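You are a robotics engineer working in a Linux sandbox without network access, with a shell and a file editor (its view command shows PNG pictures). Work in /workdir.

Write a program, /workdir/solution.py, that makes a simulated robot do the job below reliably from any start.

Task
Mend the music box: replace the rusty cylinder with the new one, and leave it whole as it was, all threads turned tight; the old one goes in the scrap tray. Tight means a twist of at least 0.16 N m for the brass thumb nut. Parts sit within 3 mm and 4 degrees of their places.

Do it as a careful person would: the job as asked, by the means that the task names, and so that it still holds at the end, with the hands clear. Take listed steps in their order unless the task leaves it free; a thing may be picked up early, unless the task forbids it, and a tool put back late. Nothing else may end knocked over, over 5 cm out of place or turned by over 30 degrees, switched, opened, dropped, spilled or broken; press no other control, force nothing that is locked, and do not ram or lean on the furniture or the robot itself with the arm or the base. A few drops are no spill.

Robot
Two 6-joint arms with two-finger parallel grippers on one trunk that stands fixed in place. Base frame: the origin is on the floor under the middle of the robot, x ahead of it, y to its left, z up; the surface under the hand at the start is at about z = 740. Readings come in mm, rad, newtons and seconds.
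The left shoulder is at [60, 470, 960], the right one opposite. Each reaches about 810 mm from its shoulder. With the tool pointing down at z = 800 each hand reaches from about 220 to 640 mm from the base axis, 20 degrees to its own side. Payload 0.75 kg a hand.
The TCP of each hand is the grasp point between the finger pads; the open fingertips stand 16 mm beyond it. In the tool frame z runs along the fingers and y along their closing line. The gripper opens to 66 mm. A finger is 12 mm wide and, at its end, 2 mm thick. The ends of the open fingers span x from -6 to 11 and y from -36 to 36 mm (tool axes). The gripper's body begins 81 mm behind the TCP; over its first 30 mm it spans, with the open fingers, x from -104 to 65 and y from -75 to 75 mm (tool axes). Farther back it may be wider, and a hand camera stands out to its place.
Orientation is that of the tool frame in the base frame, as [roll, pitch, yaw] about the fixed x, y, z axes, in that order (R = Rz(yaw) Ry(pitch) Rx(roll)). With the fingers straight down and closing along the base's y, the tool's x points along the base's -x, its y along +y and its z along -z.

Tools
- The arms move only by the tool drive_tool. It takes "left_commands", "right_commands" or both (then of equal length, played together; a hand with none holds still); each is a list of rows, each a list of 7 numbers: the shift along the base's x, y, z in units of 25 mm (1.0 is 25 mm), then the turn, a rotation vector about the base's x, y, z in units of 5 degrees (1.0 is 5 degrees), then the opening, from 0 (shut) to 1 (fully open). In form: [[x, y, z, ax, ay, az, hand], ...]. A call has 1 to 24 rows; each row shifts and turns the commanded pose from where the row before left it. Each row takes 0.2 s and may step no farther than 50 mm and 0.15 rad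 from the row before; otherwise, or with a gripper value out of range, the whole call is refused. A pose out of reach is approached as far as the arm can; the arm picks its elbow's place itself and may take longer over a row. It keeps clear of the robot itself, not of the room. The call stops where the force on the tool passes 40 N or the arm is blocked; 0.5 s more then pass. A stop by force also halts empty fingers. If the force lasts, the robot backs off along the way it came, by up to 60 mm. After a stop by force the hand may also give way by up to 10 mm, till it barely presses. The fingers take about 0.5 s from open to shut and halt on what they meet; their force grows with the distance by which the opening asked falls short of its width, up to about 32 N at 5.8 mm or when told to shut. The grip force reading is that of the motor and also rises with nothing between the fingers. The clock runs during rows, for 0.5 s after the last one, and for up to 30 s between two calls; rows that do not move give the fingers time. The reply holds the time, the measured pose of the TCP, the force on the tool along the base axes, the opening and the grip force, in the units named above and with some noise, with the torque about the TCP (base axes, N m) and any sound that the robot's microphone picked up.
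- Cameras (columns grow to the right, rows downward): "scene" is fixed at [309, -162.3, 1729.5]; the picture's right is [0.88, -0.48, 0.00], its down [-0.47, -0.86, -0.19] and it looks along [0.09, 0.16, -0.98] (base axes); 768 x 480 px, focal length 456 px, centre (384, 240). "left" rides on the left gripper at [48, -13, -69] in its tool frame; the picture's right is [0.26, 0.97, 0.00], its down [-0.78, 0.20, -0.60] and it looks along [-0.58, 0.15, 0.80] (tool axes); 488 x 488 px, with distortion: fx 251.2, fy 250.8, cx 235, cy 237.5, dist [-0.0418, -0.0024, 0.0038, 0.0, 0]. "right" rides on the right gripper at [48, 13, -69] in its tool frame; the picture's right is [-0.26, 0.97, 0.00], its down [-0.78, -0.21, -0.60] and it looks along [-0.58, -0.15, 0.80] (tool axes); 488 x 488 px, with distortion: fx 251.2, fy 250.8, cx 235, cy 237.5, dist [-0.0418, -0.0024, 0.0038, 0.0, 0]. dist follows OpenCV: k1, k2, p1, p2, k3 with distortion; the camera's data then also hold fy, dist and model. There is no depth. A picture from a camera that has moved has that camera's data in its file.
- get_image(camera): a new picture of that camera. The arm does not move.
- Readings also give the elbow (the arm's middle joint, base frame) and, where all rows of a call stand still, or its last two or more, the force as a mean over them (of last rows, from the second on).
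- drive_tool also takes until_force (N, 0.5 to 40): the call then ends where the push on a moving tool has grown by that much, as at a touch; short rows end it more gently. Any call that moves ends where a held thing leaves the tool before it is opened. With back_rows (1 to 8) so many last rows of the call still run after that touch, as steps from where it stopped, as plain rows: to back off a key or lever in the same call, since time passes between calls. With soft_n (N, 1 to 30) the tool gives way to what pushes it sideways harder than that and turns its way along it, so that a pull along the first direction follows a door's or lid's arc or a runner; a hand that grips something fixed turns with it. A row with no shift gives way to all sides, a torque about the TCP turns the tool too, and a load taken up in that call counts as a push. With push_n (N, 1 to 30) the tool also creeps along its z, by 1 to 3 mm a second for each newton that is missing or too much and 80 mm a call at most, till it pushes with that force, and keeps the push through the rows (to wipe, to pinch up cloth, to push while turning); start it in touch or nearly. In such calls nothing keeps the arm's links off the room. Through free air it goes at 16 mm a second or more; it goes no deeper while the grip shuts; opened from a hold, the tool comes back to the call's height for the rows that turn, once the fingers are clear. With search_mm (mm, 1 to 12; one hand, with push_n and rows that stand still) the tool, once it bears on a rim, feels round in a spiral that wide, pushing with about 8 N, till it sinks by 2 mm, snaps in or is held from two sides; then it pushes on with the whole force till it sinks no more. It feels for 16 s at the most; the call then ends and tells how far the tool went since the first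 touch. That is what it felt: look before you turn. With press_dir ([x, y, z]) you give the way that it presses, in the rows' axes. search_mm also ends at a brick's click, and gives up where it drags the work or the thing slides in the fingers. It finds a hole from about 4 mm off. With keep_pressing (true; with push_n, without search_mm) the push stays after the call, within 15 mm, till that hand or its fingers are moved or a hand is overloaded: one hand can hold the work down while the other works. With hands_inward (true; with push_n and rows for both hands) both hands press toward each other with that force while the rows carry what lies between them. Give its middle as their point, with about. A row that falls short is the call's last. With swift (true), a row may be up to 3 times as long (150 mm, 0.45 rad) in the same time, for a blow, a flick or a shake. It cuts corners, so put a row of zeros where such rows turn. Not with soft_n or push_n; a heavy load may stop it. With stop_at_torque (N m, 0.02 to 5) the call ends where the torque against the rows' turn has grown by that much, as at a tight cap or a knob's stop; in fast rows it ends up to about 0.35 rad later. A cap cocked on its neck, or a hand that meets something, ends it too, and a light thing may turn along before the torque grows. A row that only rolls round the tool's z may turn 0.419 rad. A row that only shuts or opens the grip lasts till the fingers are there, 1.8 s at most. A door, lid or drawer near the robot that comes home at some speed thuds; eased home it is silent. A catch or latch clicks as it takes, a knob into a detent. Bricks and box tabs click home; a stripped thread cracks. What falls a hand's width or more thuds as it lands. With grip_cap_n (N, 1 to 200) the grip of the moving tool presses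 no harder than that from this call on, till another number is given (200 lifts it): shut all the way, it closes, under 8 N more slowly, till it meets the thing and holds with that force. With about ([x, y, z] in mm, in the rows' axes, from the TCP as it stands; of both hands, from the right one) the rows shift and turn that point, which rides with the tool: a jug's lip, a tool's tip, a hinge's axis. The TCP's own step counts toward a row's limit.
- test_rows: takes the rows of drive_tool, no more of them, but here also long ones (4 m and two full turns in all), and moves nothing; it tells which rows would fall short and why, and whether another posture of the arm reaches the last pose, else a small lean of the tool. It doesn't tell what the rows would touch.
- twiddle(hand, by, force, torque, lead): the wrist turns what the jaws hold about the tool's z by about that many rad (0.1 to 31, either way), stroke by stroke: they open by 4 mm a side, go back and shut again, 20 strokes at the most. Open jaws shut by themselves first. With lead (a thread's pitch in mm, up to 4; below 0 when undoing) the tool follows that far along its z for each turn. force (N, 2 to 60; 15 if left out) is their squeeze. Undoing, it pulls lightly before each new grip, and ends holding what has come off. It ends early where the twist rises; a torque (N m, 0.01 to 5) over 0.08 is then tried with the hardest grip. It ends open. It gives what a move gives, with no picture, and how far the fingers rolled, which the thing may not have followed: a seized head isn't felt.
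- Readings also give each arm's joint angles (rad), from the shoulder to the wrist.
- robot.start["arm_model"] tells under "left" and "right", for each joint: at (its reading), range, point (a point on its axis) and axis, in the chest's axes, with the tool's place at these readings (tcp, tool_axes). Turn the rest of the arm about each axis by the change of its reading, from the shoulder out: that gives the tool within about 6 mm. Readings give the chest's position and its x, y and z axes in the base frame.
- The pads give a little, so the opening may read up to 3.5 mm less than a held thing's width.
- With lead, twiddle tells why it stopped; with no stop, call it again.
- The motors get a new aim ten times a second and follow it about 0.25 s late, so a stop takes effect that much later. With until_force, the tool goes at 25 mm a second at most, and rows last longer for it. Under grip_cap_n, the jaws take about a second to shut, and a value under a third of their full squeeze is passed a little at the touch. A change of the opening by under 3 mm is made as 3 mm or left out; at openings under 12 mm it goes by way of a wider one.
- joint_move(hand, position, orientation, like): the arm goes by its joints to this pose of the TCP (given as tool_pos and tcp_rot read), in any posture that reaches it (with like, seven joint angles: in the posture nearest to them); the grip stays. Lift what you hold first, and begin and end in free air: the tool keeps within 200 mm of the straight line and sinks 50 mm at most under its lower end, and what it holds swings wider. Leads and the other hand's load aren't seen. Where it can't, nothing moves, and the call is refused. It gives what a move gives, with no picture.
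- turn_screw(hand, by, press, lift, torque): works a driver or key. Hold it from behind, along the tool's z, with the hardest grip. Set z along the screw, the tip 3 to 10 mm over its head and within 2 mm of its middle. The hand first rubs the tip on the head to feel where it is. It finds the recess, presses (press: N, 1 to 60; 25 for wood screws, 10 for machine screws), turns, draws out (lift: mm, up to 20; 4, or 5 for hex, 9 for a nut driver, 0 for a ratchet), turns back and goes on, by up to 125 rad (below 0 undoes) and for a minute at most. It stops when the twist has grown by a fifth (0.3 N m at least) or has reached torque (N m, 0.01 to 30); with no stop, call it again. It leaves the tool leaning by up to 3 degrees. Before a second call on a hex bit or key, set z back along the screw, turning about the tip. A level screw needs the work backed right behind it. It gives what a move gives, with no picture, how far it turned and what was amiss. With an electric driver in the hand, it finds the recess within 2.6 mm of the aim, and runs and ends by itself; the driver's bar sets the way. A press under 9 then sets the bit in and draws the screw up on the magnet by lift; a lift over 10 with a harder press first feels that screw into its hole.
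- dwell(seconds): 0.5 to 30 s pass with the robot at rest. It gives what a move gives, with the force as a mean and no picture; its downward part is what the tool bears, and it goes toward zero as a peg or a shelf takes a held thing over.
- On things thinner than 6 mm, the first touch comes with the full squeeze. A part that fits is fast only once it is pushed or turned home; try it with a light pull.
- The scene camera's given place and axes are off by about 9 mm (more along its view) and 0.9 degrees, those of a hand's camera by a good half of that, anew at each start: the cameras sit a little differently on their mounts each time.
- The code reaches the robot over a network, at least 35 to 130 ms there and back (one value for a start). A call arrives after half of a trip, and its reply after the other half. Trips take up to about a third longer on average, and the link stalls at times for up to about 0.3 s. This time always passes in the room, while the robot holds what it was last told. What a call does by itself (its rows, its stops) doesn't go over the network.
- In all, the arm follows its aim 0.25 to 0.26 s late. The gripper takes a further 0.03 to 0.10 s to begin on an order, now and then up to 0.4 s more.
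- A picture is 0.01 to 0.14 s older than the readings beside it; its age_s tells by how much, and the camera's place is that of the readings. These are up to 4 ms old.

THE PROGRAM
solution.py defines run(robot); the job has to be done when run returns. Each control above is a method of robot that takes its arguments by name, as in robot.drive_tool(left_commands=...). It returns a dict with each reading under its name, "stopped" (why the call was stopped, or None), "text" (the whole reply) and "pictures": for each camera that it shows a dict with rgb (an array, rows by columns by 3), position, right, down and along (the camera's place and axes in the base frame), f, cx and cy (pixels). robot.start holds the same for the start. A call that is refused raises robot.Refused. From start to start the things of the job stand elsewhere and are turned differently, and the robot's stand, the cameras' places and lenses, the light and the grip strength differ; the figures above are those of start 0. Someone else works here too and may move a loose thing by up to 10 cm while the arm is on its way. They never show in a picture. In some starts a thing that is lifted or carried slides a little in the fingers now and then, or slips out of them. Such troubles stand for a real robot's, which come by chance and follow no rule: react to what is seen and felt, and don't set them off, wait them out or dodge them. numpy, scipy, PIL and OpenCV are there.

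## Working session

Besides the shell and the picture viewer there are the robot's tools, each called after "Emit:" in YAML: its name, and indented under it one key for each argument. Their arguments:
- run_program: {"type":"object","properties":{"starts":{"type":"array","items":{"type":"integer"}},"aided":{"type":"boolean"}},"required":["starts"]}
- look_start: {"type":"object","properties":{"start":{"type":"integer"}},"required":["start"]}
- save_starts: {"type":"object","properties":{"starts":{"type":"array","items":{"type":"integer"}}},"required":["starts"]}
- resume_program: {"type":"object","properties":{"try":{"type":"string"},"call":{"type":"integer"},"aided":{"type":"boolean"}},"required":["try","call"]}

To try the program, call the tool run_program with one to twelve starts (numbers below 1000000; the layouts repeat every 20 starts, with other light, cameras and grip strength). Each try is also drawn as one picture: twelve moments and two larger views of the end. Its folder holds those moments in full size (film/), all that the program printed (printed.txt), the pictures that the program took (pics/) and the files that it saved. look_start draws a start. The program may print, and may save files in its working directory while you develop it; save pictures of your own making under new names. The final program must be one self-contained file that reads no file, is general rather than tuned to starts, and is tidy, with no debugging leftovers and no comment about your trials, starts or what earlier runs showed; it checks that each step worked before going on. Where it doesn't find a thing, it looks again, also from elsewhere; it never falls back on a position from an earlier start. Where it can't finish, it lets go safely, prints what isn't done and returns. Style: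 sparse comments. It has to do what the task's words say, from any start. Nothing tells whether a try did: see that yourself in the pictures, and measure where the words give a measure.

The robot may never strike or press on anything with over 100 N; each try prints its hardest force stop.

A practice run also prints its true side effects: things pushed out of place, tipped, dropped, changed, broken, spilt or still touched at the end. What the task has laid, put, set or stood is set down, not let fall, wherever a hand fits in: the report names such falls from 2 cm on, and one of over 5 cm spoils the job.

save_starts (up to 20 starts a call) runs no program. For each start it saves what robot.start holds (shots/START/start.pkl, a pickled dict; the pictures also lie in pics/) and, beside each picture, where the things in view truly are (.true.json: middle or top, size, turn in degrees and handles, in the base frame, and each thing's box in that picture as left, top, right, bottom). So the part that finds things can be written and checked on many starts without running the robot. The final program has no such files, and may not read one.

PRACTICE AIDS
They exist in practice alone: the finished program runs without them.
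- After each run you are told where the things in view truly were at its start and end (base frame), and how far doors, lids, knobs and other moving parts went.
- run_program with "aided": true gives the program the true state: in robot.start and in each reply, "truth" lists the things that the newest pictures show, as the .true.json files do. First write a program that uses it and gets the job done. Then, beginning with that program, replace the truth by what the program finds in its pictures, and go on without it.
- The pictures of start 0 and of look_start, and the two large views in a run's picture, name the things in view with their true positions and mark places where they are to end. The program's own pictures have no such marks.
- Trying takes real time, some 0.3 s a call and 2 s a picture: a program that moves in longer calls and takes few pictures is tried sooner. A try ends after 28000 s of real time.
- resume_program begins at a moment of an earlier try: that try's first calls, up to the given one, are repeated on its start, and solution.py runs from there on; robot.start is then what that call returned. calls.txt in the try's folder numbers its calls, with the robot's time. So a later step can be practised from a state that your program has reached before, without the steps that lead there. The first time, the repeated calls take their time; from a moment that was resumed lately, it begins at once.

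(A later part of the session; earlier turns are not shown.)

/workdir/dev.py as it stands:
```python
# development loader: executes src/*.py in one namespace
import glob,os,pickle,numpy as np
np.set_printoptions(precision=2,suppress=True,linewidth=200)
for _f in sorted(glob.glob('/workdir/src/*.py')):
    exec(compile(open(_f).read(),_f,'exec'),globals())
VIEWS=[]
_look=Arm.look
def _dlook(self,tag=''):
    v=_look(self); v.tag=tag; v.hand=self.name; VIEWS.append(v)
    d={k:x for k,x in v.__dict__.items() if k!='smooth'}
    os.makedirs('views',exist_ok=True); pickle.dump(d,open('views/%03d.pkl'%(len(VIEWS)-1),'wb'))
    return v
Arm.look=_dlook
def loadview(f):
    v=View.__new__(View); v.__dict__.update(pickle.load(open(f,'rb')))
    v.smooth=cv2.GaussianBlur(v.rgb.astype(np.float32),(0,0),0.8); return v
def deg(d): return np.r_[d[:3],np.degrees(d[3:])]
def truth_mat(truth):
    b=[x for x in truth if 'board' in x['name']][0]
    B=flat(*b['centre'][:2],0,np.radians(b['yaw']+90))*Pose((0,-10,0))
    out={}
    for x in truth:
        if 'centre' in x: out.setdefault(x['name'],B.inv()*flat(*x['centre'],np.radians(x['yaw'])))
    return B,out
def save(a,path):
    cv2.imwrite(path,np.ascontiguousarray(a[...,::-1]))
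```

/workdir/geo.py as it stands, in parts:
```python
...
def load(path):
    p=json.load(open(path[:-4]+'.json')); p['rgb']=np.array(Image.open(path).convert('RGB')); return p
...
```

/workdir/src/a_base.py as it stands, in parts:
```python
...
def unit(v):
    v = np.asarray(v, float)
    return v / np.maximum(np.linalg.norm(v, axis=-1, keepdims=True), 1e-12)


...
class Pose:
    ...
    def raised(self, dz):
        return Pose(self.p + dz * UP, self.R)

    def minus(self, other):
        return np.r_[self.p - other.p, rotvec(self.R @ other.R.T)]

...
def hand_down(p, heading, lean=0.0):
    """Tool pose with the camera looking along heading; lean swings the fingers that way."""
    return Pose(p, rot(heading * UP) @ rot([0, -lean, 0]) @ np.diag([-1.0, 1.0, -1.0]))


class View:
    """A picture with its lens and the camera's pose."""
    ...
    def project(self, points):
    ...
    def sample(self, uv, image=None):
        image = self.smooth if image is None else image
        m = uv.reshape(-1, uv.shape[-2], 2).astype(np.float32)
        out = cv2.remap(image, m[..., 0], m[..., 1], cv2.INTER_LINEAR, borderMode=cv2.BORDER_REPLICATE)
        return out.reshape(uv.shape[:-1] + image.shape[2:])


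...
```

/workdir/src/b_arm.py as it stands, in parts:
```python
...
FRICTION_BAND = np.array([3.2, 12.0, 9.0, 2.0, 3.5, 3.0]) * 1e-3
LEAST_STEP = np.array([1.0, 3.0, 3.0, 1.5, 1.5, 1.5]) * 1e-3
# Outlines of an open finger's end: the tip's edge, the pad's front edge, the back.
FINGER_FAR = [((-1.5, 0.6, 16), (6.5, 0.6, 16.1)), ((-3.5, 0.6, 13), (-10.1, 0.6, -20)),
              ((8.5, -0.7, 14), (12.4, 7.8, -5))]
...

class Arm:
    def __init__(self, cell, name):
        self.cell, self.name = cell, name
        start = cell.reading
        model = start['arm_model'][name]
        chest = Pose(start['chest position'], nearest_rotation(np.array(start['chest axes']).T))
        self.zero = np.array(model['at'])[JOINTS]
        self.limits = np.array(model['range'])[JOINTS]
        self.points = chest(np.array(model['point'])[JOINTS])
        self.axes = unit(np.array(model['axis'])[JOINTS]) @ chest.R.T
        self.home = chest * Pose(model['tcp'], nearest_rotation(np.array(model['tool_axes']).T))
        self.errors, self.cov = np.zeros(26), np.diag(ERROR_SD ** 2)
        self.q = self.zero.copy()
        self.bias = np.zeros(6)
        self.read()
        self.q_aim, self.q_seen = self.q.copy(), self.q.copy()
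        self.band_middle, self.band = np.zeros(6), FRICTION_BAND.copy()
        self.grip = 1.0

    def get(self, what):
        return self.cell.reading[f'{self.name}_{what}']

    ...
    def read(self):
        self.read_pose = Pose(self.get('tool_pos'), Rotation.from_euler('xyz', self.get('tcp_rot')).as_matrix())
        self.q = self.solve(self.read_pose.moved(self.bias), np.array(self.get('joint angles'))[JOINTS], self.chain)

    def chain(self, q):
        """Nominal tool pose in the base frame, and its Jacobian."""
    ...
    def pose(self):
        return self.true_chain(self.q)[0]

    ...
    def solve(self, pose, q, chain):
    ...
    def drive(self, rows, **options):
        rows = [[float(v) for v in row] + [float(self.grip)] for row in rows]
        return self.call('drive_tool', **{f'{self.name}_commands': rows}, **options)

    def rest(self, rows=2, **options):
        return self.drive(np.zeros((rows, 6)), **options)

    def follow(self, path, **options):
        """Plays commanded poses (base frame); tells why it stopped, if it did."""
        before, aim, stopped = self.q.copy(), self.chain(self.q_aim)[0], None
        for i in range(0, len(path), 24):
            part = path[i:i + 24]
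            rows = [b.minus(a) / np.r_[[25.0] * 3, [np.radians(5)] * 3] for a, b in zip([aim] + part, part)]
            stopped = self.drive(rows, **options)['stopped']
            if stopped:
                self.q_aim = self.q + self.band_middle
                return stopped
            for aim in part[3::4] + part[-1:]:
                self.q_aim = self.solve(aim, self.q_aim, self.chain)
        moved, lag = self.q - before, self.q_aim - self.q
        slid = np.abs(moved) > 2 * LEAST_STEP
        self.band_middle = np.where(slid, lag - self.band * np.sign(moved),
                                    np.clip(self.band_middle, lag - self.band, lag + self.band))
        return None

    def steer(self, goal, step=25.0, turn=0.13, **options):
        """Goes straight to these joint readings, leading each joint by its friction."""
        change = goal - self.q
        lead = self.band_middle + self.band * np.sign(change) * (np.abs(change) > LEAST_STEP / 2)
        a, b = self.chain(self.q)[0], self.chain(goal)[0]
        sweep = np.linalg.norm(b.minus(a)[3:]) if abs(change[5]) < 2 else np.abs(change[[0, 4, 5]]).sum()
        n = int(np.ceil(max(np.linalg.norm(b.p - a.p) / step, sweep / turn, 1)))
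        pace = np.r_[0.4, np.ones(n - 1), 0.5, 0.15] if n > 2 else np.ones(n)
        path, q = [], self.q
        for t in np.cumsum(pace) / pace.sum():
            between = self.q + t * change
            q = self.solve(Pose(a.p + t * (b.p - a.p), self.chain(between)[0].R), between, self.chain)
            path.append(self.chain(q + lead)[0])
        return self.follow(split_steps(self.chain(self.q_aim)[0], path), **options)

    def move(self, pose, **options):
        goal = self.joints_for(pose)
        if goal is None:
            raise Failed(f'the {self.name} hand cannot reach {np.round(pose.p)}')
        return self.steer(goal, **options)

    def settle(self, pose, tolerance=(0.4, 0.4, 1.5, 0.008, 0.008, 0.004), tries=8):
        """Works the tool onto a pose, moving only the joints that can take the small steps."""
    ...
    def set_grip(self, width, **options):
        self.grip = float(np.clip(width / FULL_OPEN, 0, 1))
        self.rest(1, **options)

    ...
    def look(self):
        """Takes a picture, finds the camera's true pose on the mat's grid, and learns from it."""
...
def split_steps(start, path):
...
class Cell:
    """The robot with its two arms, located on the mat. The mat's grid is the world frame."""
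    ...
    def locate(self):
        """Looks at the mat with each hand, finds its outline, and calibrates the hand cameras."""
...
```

```bash
cd /workdir; cat > an4.py <<'EOF'
from dev import *
from scipy.optimize import least_squares
from scipy.ndimage import map_coordinates
O=pickle.load(open('cal.pkl','rb')); C2=pickle.load(open('cal2.pkl','rb'))
def lines(mm,op,s,near):
    m=mm[6:] if near else mm[:6]
    L=[((0,0,m[0]),(7.5,0,m[1]),8),((m[2],0,13),(m[3],0,-20),24),((m[4],3,14),(m[5],12,-5),20)]
    return [(np.linspace(a,b,n)+[0,op/2,0])*[1,s,1] for a,b,n in L]
def lines(mm,op,s,near):
    m=mm[6:] if near else mm[:6]
    L=[((0,0,m[0]),(7.5,0,m[1]),8),((m[2],0,13),(m[3],0,-20),24),((m[4],2.5,13),(m[5],10,-5),20)]
    return [(np.linspace(a,b,n)+[0,op/2,0])*[1,s,1] for a,b,n in L]
keys=list(C2); m=np.array([16,16,-2,-8,9.5,13.]*2); X=np.zeros((len(keys),3))
V={k:View(O[k][2][5]['pic']) for k in keys}
for rng in (8,4,3):
    obs=[]
    for i,k in enumerate(keys):
        v=V[k]; v.pose=Pose(C2[k][0]+[0,0,2]+X[i],C2[k][1]); op=O[k][2][5]['rd'][k[1]+'_opening']
        for s in (1,-1):
            near=(s==-1)==(k[1]=='left'); cen=v.project([3,s*(op/2+2),4])
            for j,P in enumerate(lines(m,op,s,near)):
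                uv=v.project(P); n=unit((uv[-1]-uv[0])[::-1]*[-1,1]); n*=np.sign(n@(uv.mean(0)-cen))
                d=np.arange(-rng,rng+.01,.25); S=uv[:,None]+d[:,None]*n
                gr=cv2.GaussianBlur(np.gradient(v.sample(S).mean(2),axis=1),(9,1),2)
                ok=gr.max(1)>1
                if ok.sum()>3: obs.append((i,op,s,near,j,ok,S[np.arange(len(P)),gr.argmax(1)][ok],n))
    def res(x):
        XX=x[12:].reshape(-1,3); r=[]
        for i,op,s,near,j,ok,S,n in obs:
            k=keys[i]; v=V[k]; v.pose=Pose(C2[k][0]+[0,0,2]+XX[i],C2[k][1])
            r.append((v.project(lines(x[:12],op,s,near)[j][ok])-S)@n)
        return np.r_[np.concatenate(r),XX.ravel()*1.0,XX.mean(0)*100]
    o=least_squares(res,np.r_[m,X.ravel()],loss='soft_l1',f_scale=.3); m=o.x[:12]; X=o.x[12:].reshape(-1,3)
    print(m.reshape(2,6),np.median(np.abs(o.fun)))
print(X.T)
EOF
python3 an4.py
```

```text
[[15.22 15.28 -2.48 -9.63  8.41 12.13]
 [14.43 13.94 -1.51 -3.78  8.63 12.37]] 0.18060795324562626
[[15.2  15.27 -2.45 -9.67  8.41 12.11]
 [14.54 14.16 -1.68 -4.18  8.62 12.36]] 0.20843886608449136
[[15.24 15.28 -2.47 -9.69  8.4  12.11]
 [14.44 14.09 -1.61 -4.15  8.62 12.36]] 0.2334652025547967
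[[ 0.    0.03  0.04  0.02 -0.01 -0.1  -0.05  0.06  0.07 -0.01 -0.06]
 [-0.    0.08 -0.05 -0.04 -0.07  0.1   0.1   0.06 -0.03 -0.01 -0.15]
 [-0.48  0.14 -0.39 -0.26 -0.07  0.48 -0.29  0.48  0.44 -0.25  0.19]]
```

```bash
cd /workdir; python3 - <<'EOF'
s=open('src/b_arm.py').read()
a=s.index("FINGER_FAR = ["); b=s.index("class Arm:")
s=s[:a]+'''FINGER_FAR = [((0, 0, 15.25), (7.5, 0, 15.25)), ((-2.45, 0, 13), (-9.7, 0, -20)), ((8.4, 2.5, 13), (12.1, 10, -5))]
FINGER_NEAR = [((0, 0, 14.45), (7.5, 0, 14.1)), ((-1.6, 0, 13), (-4.15, 0, -20)), ((8.6, 2.5, 13), (12.35, 10, -5))]


'''+s[b:]
s=s.replace("LEAST_STEP =","DROOP = np.array([0, -14.0, -8.0, 0, 0, 0]) * 1e-3\nLEAST_STEP =",1)
s=s.replace("""        self.q_aim, self.q_seen = self.q.copy(), self.q.copy()
        self.band_middle, self.band = np.zeros(6), FRICTION_BAND.copy()
""","""        self.q_seen, self.slack = self.q.copy(), np.zeros(6)
""")
a=s.index("    def follow("); b=s.index("    def move(")
s=s[:a]+'''    def follow(self, path, **options):
        """Plays commanded poses (base frame); tells why it stopped, if it did.

        A joint trails its command by its friction, so the command is known from the joint and its slack."""
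        before, q_aim = self.q.copy(), self.q + DROOP + self.slack
        aim = self.chain(q_aim)[0]
        path = split_steps(aim, path)
        for i in range(0, len(path), 24):
            part, last = path[i:i + 24], self.q.copy()
            rows = [b.minus(a) / np.r_[[25.0] * 3, [np.radians(5)] * 3] for a, b in zip([aim] + part, part)]
            stopped = self.drive(rows, **options)['stopped']
            if stopped:
                self.slack = np.zeros(6)
                return stopped
            aim = part[-1]
        lag = self.solve(aim, self.q, self.chain) - self.q - DROOP
        moved = self.q - (last if len(path) % 24 > 3 else before)
        self.slack = np.where(np.abs(moved) > 2 * LEAST_STEP, FRICTION_BAND * np.sign(moved),
                              np.clip(lag, -FRICTION_BAND, FRICTION_BAND))
        return None

    def steer(self, goal, step=25.0, turn=0.13, **options):
        """Goes straight to these joint readings, leading each joint by its friction."""
        change = goal - self.q
        lead = DROOP + FRICTION_BAND * np.sign(change) * (np.abs(change) > LEAST_STEP / 2)
        a, b = self.chain(self.q)[0], self.chain(goal)[0]
        sweep = np.linalg.norm(b.minus(a)[3:]) if abs(change[5]) < 2 else np.abs(change[[0, 4, 5]]).sum()
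        n = int(np.ceil(max(np.linalg.norm(b.p - a.p) / step, sweep / turn, 1)))
        pace = np.r_[0.4, np.ones(n - 1), 0.5, 0.15] if n > 2 else np.ones(n)
        path = []
        for t in np.cumsum(pace) / pace.sum():
            between = self.q + t * change
            q = self.solve(Pose(a.p + t * (b.p - a.p), self.chain(between)[0].R), between, self.chain)
            path.append(self.chain(q + lead)[0])
        return self.follow(path, **options)

'''+s[b:]
open('src/b_arm.py','w').write(s)
EOF
cat > solution.py <<'EOF'
import sys; sys.path.insert(0,'/workdir')
from dev import *
def run(robot):
    B,T=truth_mat(robot.start['truth'])
    cell=Cell(robot); vs=cell.locate()
    print([a.mount_stat for a in cell.arms])
    a=cell.left
    K=T['glazed cover']; yaw=K.yaw; print(K.p,yaw)
    for hd in (0,np.pi/2,np.pi):
        a.move(hand_down((*K.p[:2],940),yaw+hd)); v=a.look('closed'); print(deg(v.stat[2]))
    for hd,off in ((0,-150),(np.pi/2,-130)):
        d=rot((yaw+hd)*UP)@[off,0,0]
        a.move(hand_down((*(K.p+d)[:2],920),yaw+hd))
        a.move(hand_down((*(K.p+d)[:2],860),yaw+hd,0.3)); v=a.look('closedside'); print(deg(v.stat[2]))
        a.move(hand_down((*(K.p+d)[:2],920),yaw+hd))
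    P=hand_down((*K.p[:2],876),yaw+np.pi/2)
    a.move(P.raised(40)); a.set_grip(45); a.look(); a.settle(P.raised(40)); a.move(P); a.settle(P); a.look('pre')
    a.set_grip(0); a.rest(3); print('grip',a.opening,a.get('finger_force'),a.get('mean force'),deg(a.pose.minus(P))); a.look('held')
    for dz in (5,10,20,40,90):
        s=a.move(P.raised(dz),step=10); a.rest(3); print(dz,s,a.opening,a.get('mean force'),deg(a.pose.minus(P))); a.look('lift')
    r=cell.right
    r.move(hand_down((K.p[0]-60,K.p[1]-230,900),1.3,0.5)); r.look('rlift')
    r.move(hand_down((K.p[0]-80,K.p[1]-200,820),1.2,0.7)); r.look('rlift')
    r.move(hand_down((-80,-250,950),0))
    Q=hand_down((0,360,876-39),np.pi/2)
    a.move(Q.raised(39+90)); a.move(Q.raised(20)); a.look('park')
    s=a.move(Q.raised(-6),step=3,until_force=4); a.rest(3); print(s,a.get('mean force'),deg(a.pose.minus(Q))); a.look('down')
    a.set_grip(66); a.move(Q.raised(80)); a.look('parked')
    C=T['steel bridge']
    for hd,off,z,lean in ((0,0,900,0),(np.pi/2,0,900,0),(np.pi,0,900,0),(-np.pi/2,0,900,0),(0,-82,875,0),(np.pi/2,-100,830,.3),(0,-160,830,.3),(np.pi/2,30,900,-.3)):
        d=rot((yaw+hd)*UP)@[off,0,0]
        try:
            a.move(hand_down((*(C.p+d)[:2],900),yaw+hd,lean))
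            a.move(hand_down((*(C.p+d)[:2],z),yaw+hd,lean)); v=a.look('open'); print(deg(v.stat[2]))
            a.move(hand_down((*(C.p+d)[:2],900),yaw+hd,lean))
        except Failed as e: print(e)
EOF
```

```text
(no output)
```

Emit:
run_program:
  starts: [5]
  aided: true

```text
start 5: the program ran to its end; ended at 153 s after 105 calls; force stops 0; side effects: none; picture: runs/006_start5/film.png
truly, at the start (base frame, mm): walnut music box case middle [395.0, 128.0, 788.0], turned -85.0 degrees; new cylinder middle [319.0, -145.0, 760.0], turned 133.0 degrees; steel bridge middle [406.0, 139.0, 830.0], turned -85.0 degrees; glazed cover middle [394.0, 138.0, 832.0], turned -85.0 degrees; brass thumb nut middle [400.0, 221.0, 836.0], turned -85.0 degrees; brass thumb nut middle [413.0, 58.0, 836.0], turned -85.0 degrees; rusty cylinder middle [406.0, 139.0, 815.0], turned -85.0 degrees; scrap tray top [449.0, -162.0, 750.0], turned -88.0 degrees; scrap tray middle [449.0, -162.0, 759.0], turned -88.0 degrees; blue craft board middle [353.0, 96.0, 755.0], turned -88.0 degrees; music box leaflet middle [692.0, 96.0, 873.0], turned -86.0 degrees
truly, at the end (base frame, mm): walnut music box case middle [395.0, 128.0, 788.0], turned -85.0 degrees; new cylinder middle [319.0, -145.0, 760.0], turned 133.0 degrees; steel bridge middle [406.0, 139.0, 830.0], turned -85.0 degrees; glazed cover middle [339.0, 446.0, 793.0], turned 2.0 degrees; brass thumb nut middle [400.0, 221.0, 836.0], turned -85.0 degrees; brass thumb nut middle [413.0, 58.0, 836.0], turned -85.0 degrees; rusty cylinder middle [406.0, 139.0, 815.0], turned -85.0 degrees; scrap tray top [449.0, -162.0, 750.0], turned -88.0 degrees; blue craft board middle [353.0, 96.0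, 755.0], turned -88.0 degrees; scrap tray middle [449.0, -162.0, 759.0], turned -88.0 degrees; music box leaflet middle [692.0, 96.0, 873.0], turned -86.0 degrees
[(array([ 46.85, -15.45, -74.12]), np.float64(0.8461538461538461)), (array([ 45.09,  16.44, -75.48]), np.float64(0.9903846153846154))]
[ 42.44  50.54 832.  ] -1.5184364492350668
[-4.75 -4.36  1.83  0.2   0.18  0.11]
[ 0.64 -0.8  -0.02  0.2   0.29 -0.05]
[-0.75 -0.94 -0.15  0.22 -0.06 -0.01]
[-0.7   0.5   0.67  0.08 -0.03  0.19]
[-0.68  0.6  -0.18  0.09 -0.08 -0.04]
grip 19.4 33.0 [3.04, -2.96, 0.08] [-0.97 -0.2  -2.92 -0.05  0.28 -0.32]
5 None 19.4 [0.6, -0.49, -4.19] [ 2.27 -1.74  5.98  0.13  0.03  0.05]
10 None 19.4 [3.55, -3.91, -2.85] [-1.88  1.86  7.29  0.25  0.32  0.11]
20 None 19.4 [1.72, -1.23, -3.82] [ 1.6  -1.04 21.41 -0.3  -0.48 -0.37]
40 None 19.4 [0.93, -0.72, -4.26] [-0.14  0.83 38.93  0.05 -0.09  0.47]
90 None 19.4 [0.61, -0.55, -3.88] [ 0.92 -0.72 89.54  0.01 -0.06  0.06]
stopped in row 11 (left hand): the force on the tool changed by as much as was asked; the commanded pose now lies on the row's line, as far along as the tool got [1.22, 0.01, -0.46] [ 0.81 -0.49 -3.96 -0.04  0.14  0.14]
[-0.87 -0.19 -0.12  0.05 -0.12  0.02]
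[-0.34 -0.43 -0.34  0.11 -0.11 -0.01]
[-0.07 -0.06 -0.03  0.06 -0.    0.01]
[-0.34 -0.27  0.07  0.07 -0.06 -0.05]
[-0.06  0.08 -0.    0.03 -0.01  0.05]
[-0.36  0.16  0.19 -0.05 -0.08 -0.09]
[ 0.03  0.57 -0.44 -0.14  0.   -0.02]
[ 0.56  0.04  0.22  0.03  0.11 -0.04]
```

```bash
cd /workdir; ls; ls runs; cat src/a_base.py
```

```text
__pycache__
an1.py
an2.py
an3.py
an4.py
cal.pkl
cal2.pkl
dev.py
geo.py
grid.py
kin.py
mont.py
pics
runs
shots
solution.py
src
start0
v
002_start0
003_start0
004_start0
004_start1
004_start11
004_start17
004_start2
004_start9
005_start2
006_start5
import itertools

import cv2
import numpy as np
from scipy.spatial.transform import Rotation

MAT_Z = 746.0
MAT_HALF = np.array([180.0, 430.0])
PITCH = 20.0
FULL_OPEN = 66.0
JOINTS = [0, 1, 3, 4, 5, 6]
UP = np.array([0.0, 0.0, 1.0])


class Failed(Exception):
    """A step could not be done."""


def rot(v):
    return cv2.Rodrigues(np.asarray(v, float))[0]


def rotvec(R):
    return Rotation.from_matrix(R).as_rotvec()


def unit(v):
    v = np.asarray(v, float)
    return v / np.maximum(np.linalg.norm(v, axis=-1, keepdims=True), 1e-12)


def wrap(a, period=2 * np.pi):
    return (a + period / 2) % period - period / 2


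def nearest_rotation(M):
    u, _, vt = np.linalg.svd(np.asarray(M, float))
    return u @ vt


class Pose:
    def __init__(self, p=(0, 0, 0), R=None):
        self.p = np.array(p, float)
        self.R = np.eye(3) if R is None else np.array(R, float)

    def __mul__(self, other):
        return Pose(self(other.p), self.R @ other.R)

    def __call__(self, points):
        return np.asarray(points, float) @ self.R.T + self.p

    def inv(self):
        return Pose(-self.p @ self.R, self.R.T)

    def moved(self, d):
        """Shifted by d[:3] and turned about its origin by d[3:], in the outer axes."""
        return Pose(self.p + d[:3], rot(d[3:]) @ self.R if len(d) > 3 else self.R)

    def raised(self, dz):
        return Pose(self.p + dz * UP, self.R)

    def minus(self, other):
        return np.r_[self.p - other.p, rotvec(self.R @ other.R.T)]

    @property
    def yaw(self):
        return np.arctan2(self.R[1, 0], self.R[0, 0])

    @property
    def tilt(self):
        return np.arccos(np.clip(self.R[2, 2], -1, 1))


def flat(x, y, z, yaw=0.0):
    return Pose((x, y, z), rot(yaw * UP))


def hand_down(p, heading, lean=0.0):
    """Tool pose with the camera looking along heading; lean swings the fingers that way."""
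    return Pose(p, rot(heading * UP) @ rot([0, -lean, 0]) @ np.diag([-1.0, 1.0, -1.0]))


class View:
    """A picture with its lens and the camera's pose."""

    def __init__(self, picture):
        self.rgb = np.asarray(picture['rgb'], np.uint8)
        self.f = np.array([picture['f'], picture.get('fy', picture['f'])], float)
        self.c = np.array([picture['cx'], picture['cy']], float)
        self.dist = np.array(picture.get('dist', np.zeros(5)), float)
        axes = np.array([picture['right'], picture['down'], picture['along']], float).T
        self.given = self.pose = Pose(picture['position'], nearest_rotation(axes))
        self.smooth = cv2.GaussianBlur(self.rgb.astype(np.float32), (0, 0), 0.8)
        self.free = np.ones(self.rgb.shape[:2], bool)
        self.tool = None

    def project(self, points):
        q = (np.asarray(points, float) - self.pose.p) @ self.pose.R
        xy = q[..., :2] / np.maximum(q[..., 2:], 1e-3)
        x, y = xy[..., 0], xy[..., 1]
        r2 = np.minimum(x * x + y * y, 4.0)
        k1, k2, p1, p2, k3 = self.dist
        g = 1 + r2 * (k1 + r2 * (k2 + r2 * k3))
        u = x * g + 2 * p1 * x * y + p2 * (r2 + 2 * x * x)
        v = y * g + p1 * (r2 + 2 * y * y) + 2 * p2 * x * y
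        return np.clip(np.stack([u, v], -1) * self.f + self.c, -1e4, 1e4)

    def rays(self, uv):
        """Rays through pixels, in the camera's axes."""
        uv = np.asarray(uv, float)
        K = np.array([[self.f[0], 0, self.c[0]], [0, self.f[1], self.c[1]], [0, 0, 1]])
        n = cv2.undistortPointsIter(uv.reshape(-1, 1, 2), K, self.dist, None, None, (3, 20, 1e-8))
        return np.concatenate([n.reshape(uv.shape), np.ones(uv.shape[:-1] + (1,))], -1)

    def on_level(self, uv, z):
        d = self.rays(uv) @ self.pose.R.T
        return self.pose.p + d * ((z - self.pose.p[2]) / np.minimum(d[..., 2], -1e-3))[..., None]

    def sees(self, uv, margin=3):
        h, w = self.free.shape
        u, v = uv[..., 0], uv[..., 1]
        inside = (u >= margin) & (u < w - margin) & (v >= margin) & (v < h - margin)
        return inside & self.free[np.clip(v, 0, h - 1).astype(int), np.clip(u, 0, w - 1).astype(int)]

    def sample(self, uv, image=None):
        image = self.smooth if image is None else image
        m = uv.reshape(-1, uv.shape[-2], 2).astype(np.float32)
        out = cv2.remap(image, m[..., 0], m[..., 1], cv2.INTER_LINEAR, borderMode=cv2.BORDER_REPLICATE)
        return out.reshape(uv.shape[:-1] + image.shape[2:])


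def is_blue(c):
    r, g, b = c[..., 0], c[..., 1], c[..., 2]
    return (b > 1.2 * r + 2) & (b > 1.12 * g) & (g > 0.98 * r) & (b > 25)


def grid_points(view):
    """Points on the mat's printed lines: rays and normals of the planes through the lines."""
    f = view.rgb.astype(np.float32)
    g = cv2.GaussianBlur(np.log(f[..., :2].mean(2) + 12), (0, 0), 1.3)
    gx, gy = cv2.Sobel(g, -1, 1, 0) / 8, cv2.Sobel(g, -1, 0, 1) / 8
    xx, yy, xy = cv2.Sobel(g, -1, 2, 0) / 4, cv2.Sobel(g, -1, 0, 2) / 4, cv2.Sobel(g, -1, 1, 1) / 4
    root = np.hypot((xx - yy) / 2, xy)
    across, along = root - (xx + yy) / 2, np.abs((xx + yy) / 2 + root)
    angle = 0.5 * np.arctan2(-2 * xy, yy - xx)
    nx, ny = np.cos(angle), np.sin(angle)
    t = (gx * nx + gy * ny) / np.maximum(across, 1e-9)
    blue = is_blue(cv2.GaussianBlur(f, (0, 0), 1.5)) & view.free
    blue = cv2.erode(blue.astype(np.uint8), np.ones((5, 5), np.uint8), borderValue=0) > 0
    if blue.sum() < 500:
        return np.zeros((0, 3)), np.zeros((0, 3))
    ok = blue & (across > 3 * np.median(along[blue])) & (along < 0.6 * across)
    ok &= (np.abs(t * nx) <= 0.55) & (np.abs(t * ny) <= 0.55)
    field = np.dstack([np.cos(2 * angle), np.sin(2 * angle), np.ones_like(g)]) * (ok * across)[..., None]
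    field = cv2.GaussianBlur(field, (0, 0), 2.5)
    ok &= np.hypot(field[..., 0], field[..., 1]) > 0.75 * field[..., 2]
    _, labels, stats, _ = cv2.connectedComponentsWithStats(ok.astype(np.uint8))
    v, u = np.nonzero(ok & (stats[labels, 4] >= 5))
    if len(u) < 10:
        return np.zeros((0, 3)), np.zeros((0, 3))
    a = 0.5 * np.arctan2(field[v, u, 1], field[v, u, 0])
    uv = np.c_[u + (t * nx)[v, u], v + (t * ny)[v, u]]
    rays = view.rays(uv)
    return rays, unit(np.cross(rays, view.rays(uv + np.c_[-np.sin(a), np.cos(a)])))


def search_grid(rays, normals, guess):
    """Coarse camera pose from the lines' directions and spacing, nearest to the guess."""
    R = guess.R
    keep = unit(rays @ R.T)[:, 2] < -0.35
    rays, normals = rays[keep], normals[keep]
    rows = np.arange(len(rays))
    for scale in (0.2, 0.15, 0.1, 0.07, 0.05, 0.04, 0.04, 0.04):
        N = normals @ R.T
        k = (np.abs(N[:, 1]) < np.abs(N[:, 0])).astype(int)
        e, J = N[rows, k], np.cross(N, np.eye(3)[k])
        w = 1 / (1 + (e / scale) ** 2) ** 2
        R = rot(-np.linalg.solve(J.T @ (J * w[:, None]) + np.eye(3), J.T @ (w * e))) @ R
    D = unit(rays @ R.T)
    slope, w = D[rows, 1 - k] / -D[:, 2], D[:, 2] ** 4 * (np.abs(e) < 0.12)
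    heights = guess.p[2] - MAT_Z + np.arange(-35, 35, 0.5)
    Z = np.array([np.exp(2j * np.pi * heights[:, None] * slope[k != j] / PITCH) @ w[k != j] for j in (0, 1)])
    i = np.abs(Z).sum(0).argmax()
    xy = guess.p[:2] + wrap(-np.angle(Z[:, i]) * PITCH / (2 * np.pi) - guess.p[:2], PITCH)
    return Pose((*xy, heights[i] + MAT_Z), R)


def fit_grid(rays, normals, pose, prior, prior_info, focal):
    """Refines a camera pose on the grid; gives it with its information and the inliers."""
    N = normals @ pose.R.T
    keep = (unit(rays @ pose.R.T)[:, 2] < -0.3) & (np.abs(N[:, :2]).min(1) < 0.15)
    rays, k = rays[keep], (np.abs(N[keep, 1]) > np.abs(N[keep, 0])).astype(int)
    if len(rays) < 60:
        return pose, np.zeros((6, 6)), 0, 0.0
    rows = np.arange(len(rays))
    for scale in (6, 4, 3, 2, 1.5, 1, 0.7, 0.5, 0.5, 0.5):
        D, h = rays @ pose.R.T, pose.p[2] - MAT_Z
        line = np.round((pose.p[k] - h * D[rows, k] / D[:, 2]) / PITCH) * PITCH
        N = np.zeros((len(rays), 3))
        N[rows, k], N[:, 2] = h, line - pose.p[k]
        gain = focal / np.linalg.norm((N @ pose.R)[:, :2], axis=1)
        e = (N * D).sum(1) * gain
        J = np.c_[np.zeros((len(rays), 2)), D[rows, k], np.cross(D, N)]
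        J[rows, k] = -D[:, 2]
        J *= gain[:, None]
        spacing = -PITCH * D[:, 2] * gain
        w = 0.25 * (spacing > 6) / (1 + (e / np.clip(spacing / 6, 0.3, scale)) ** 2) ** 2
        info, pull = J.T @ (J * w[:, None]), J.T @ (w * e)
        pose = pose.moved(-np.linalg.solve(info + prior_info, pull + prior_info @ pose.minus(prior)))
    inliers = np.abs(e) < 0.8
    return pose.moved(-np.linalg.solve(info + 0.02 * prior_info, pull)), info, inliers.sum(), inliers.mean()


def mat_offset(views):
    """Whole grid steps by which to shift these views so that the mat's middle is the origin."""
    xs, ys = np.arange(-398, 400, 4.0), np.arange(-798, 800, 4.0)
    X, Y = np.meshgrid(xs, ys, indexing='ij')
    votes = np.zeros(X.shape)
    for view in views:
        P = np.dstack([X, Y, np.full_like(X, MAT_Z)])
        uv = view.project(P)
        c = view.sample(uv)
        seen = view.sees(uv) & (unit(P - view.pose.p)[..., 2] < -0.45)
        wood = (c[..., 0] > 1.15 * c[..., 2]) & (c[..., 0] > 70)
        votes += seen * (1.0 * is_blue(c) - 0.7 * wood)
    total = cv2.integral(votes)
    a, b = (MAT_HALF / 2).astype(int)
    score = total[a:, b:] - total[:-a, b:] - total[a:, :-b] + total[:-a, :-b]
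    i, j = np.meshgrid(np.arange(score.shape[0]), np.arange(score.shape[1]), indexing='ij')
    cx, cy = xs[0] - 2 + 4 * i + MAT_HALF[0], ys[0] - 2 + 4 * j + MAT_HALF[1]
    best = np.unravel_index(score.argmax(), score.shape)
    return -PITCH * np.round(np.array([cx[best], cy[best] - PITCH / 2]) / PITCH), score[best] * 16
```

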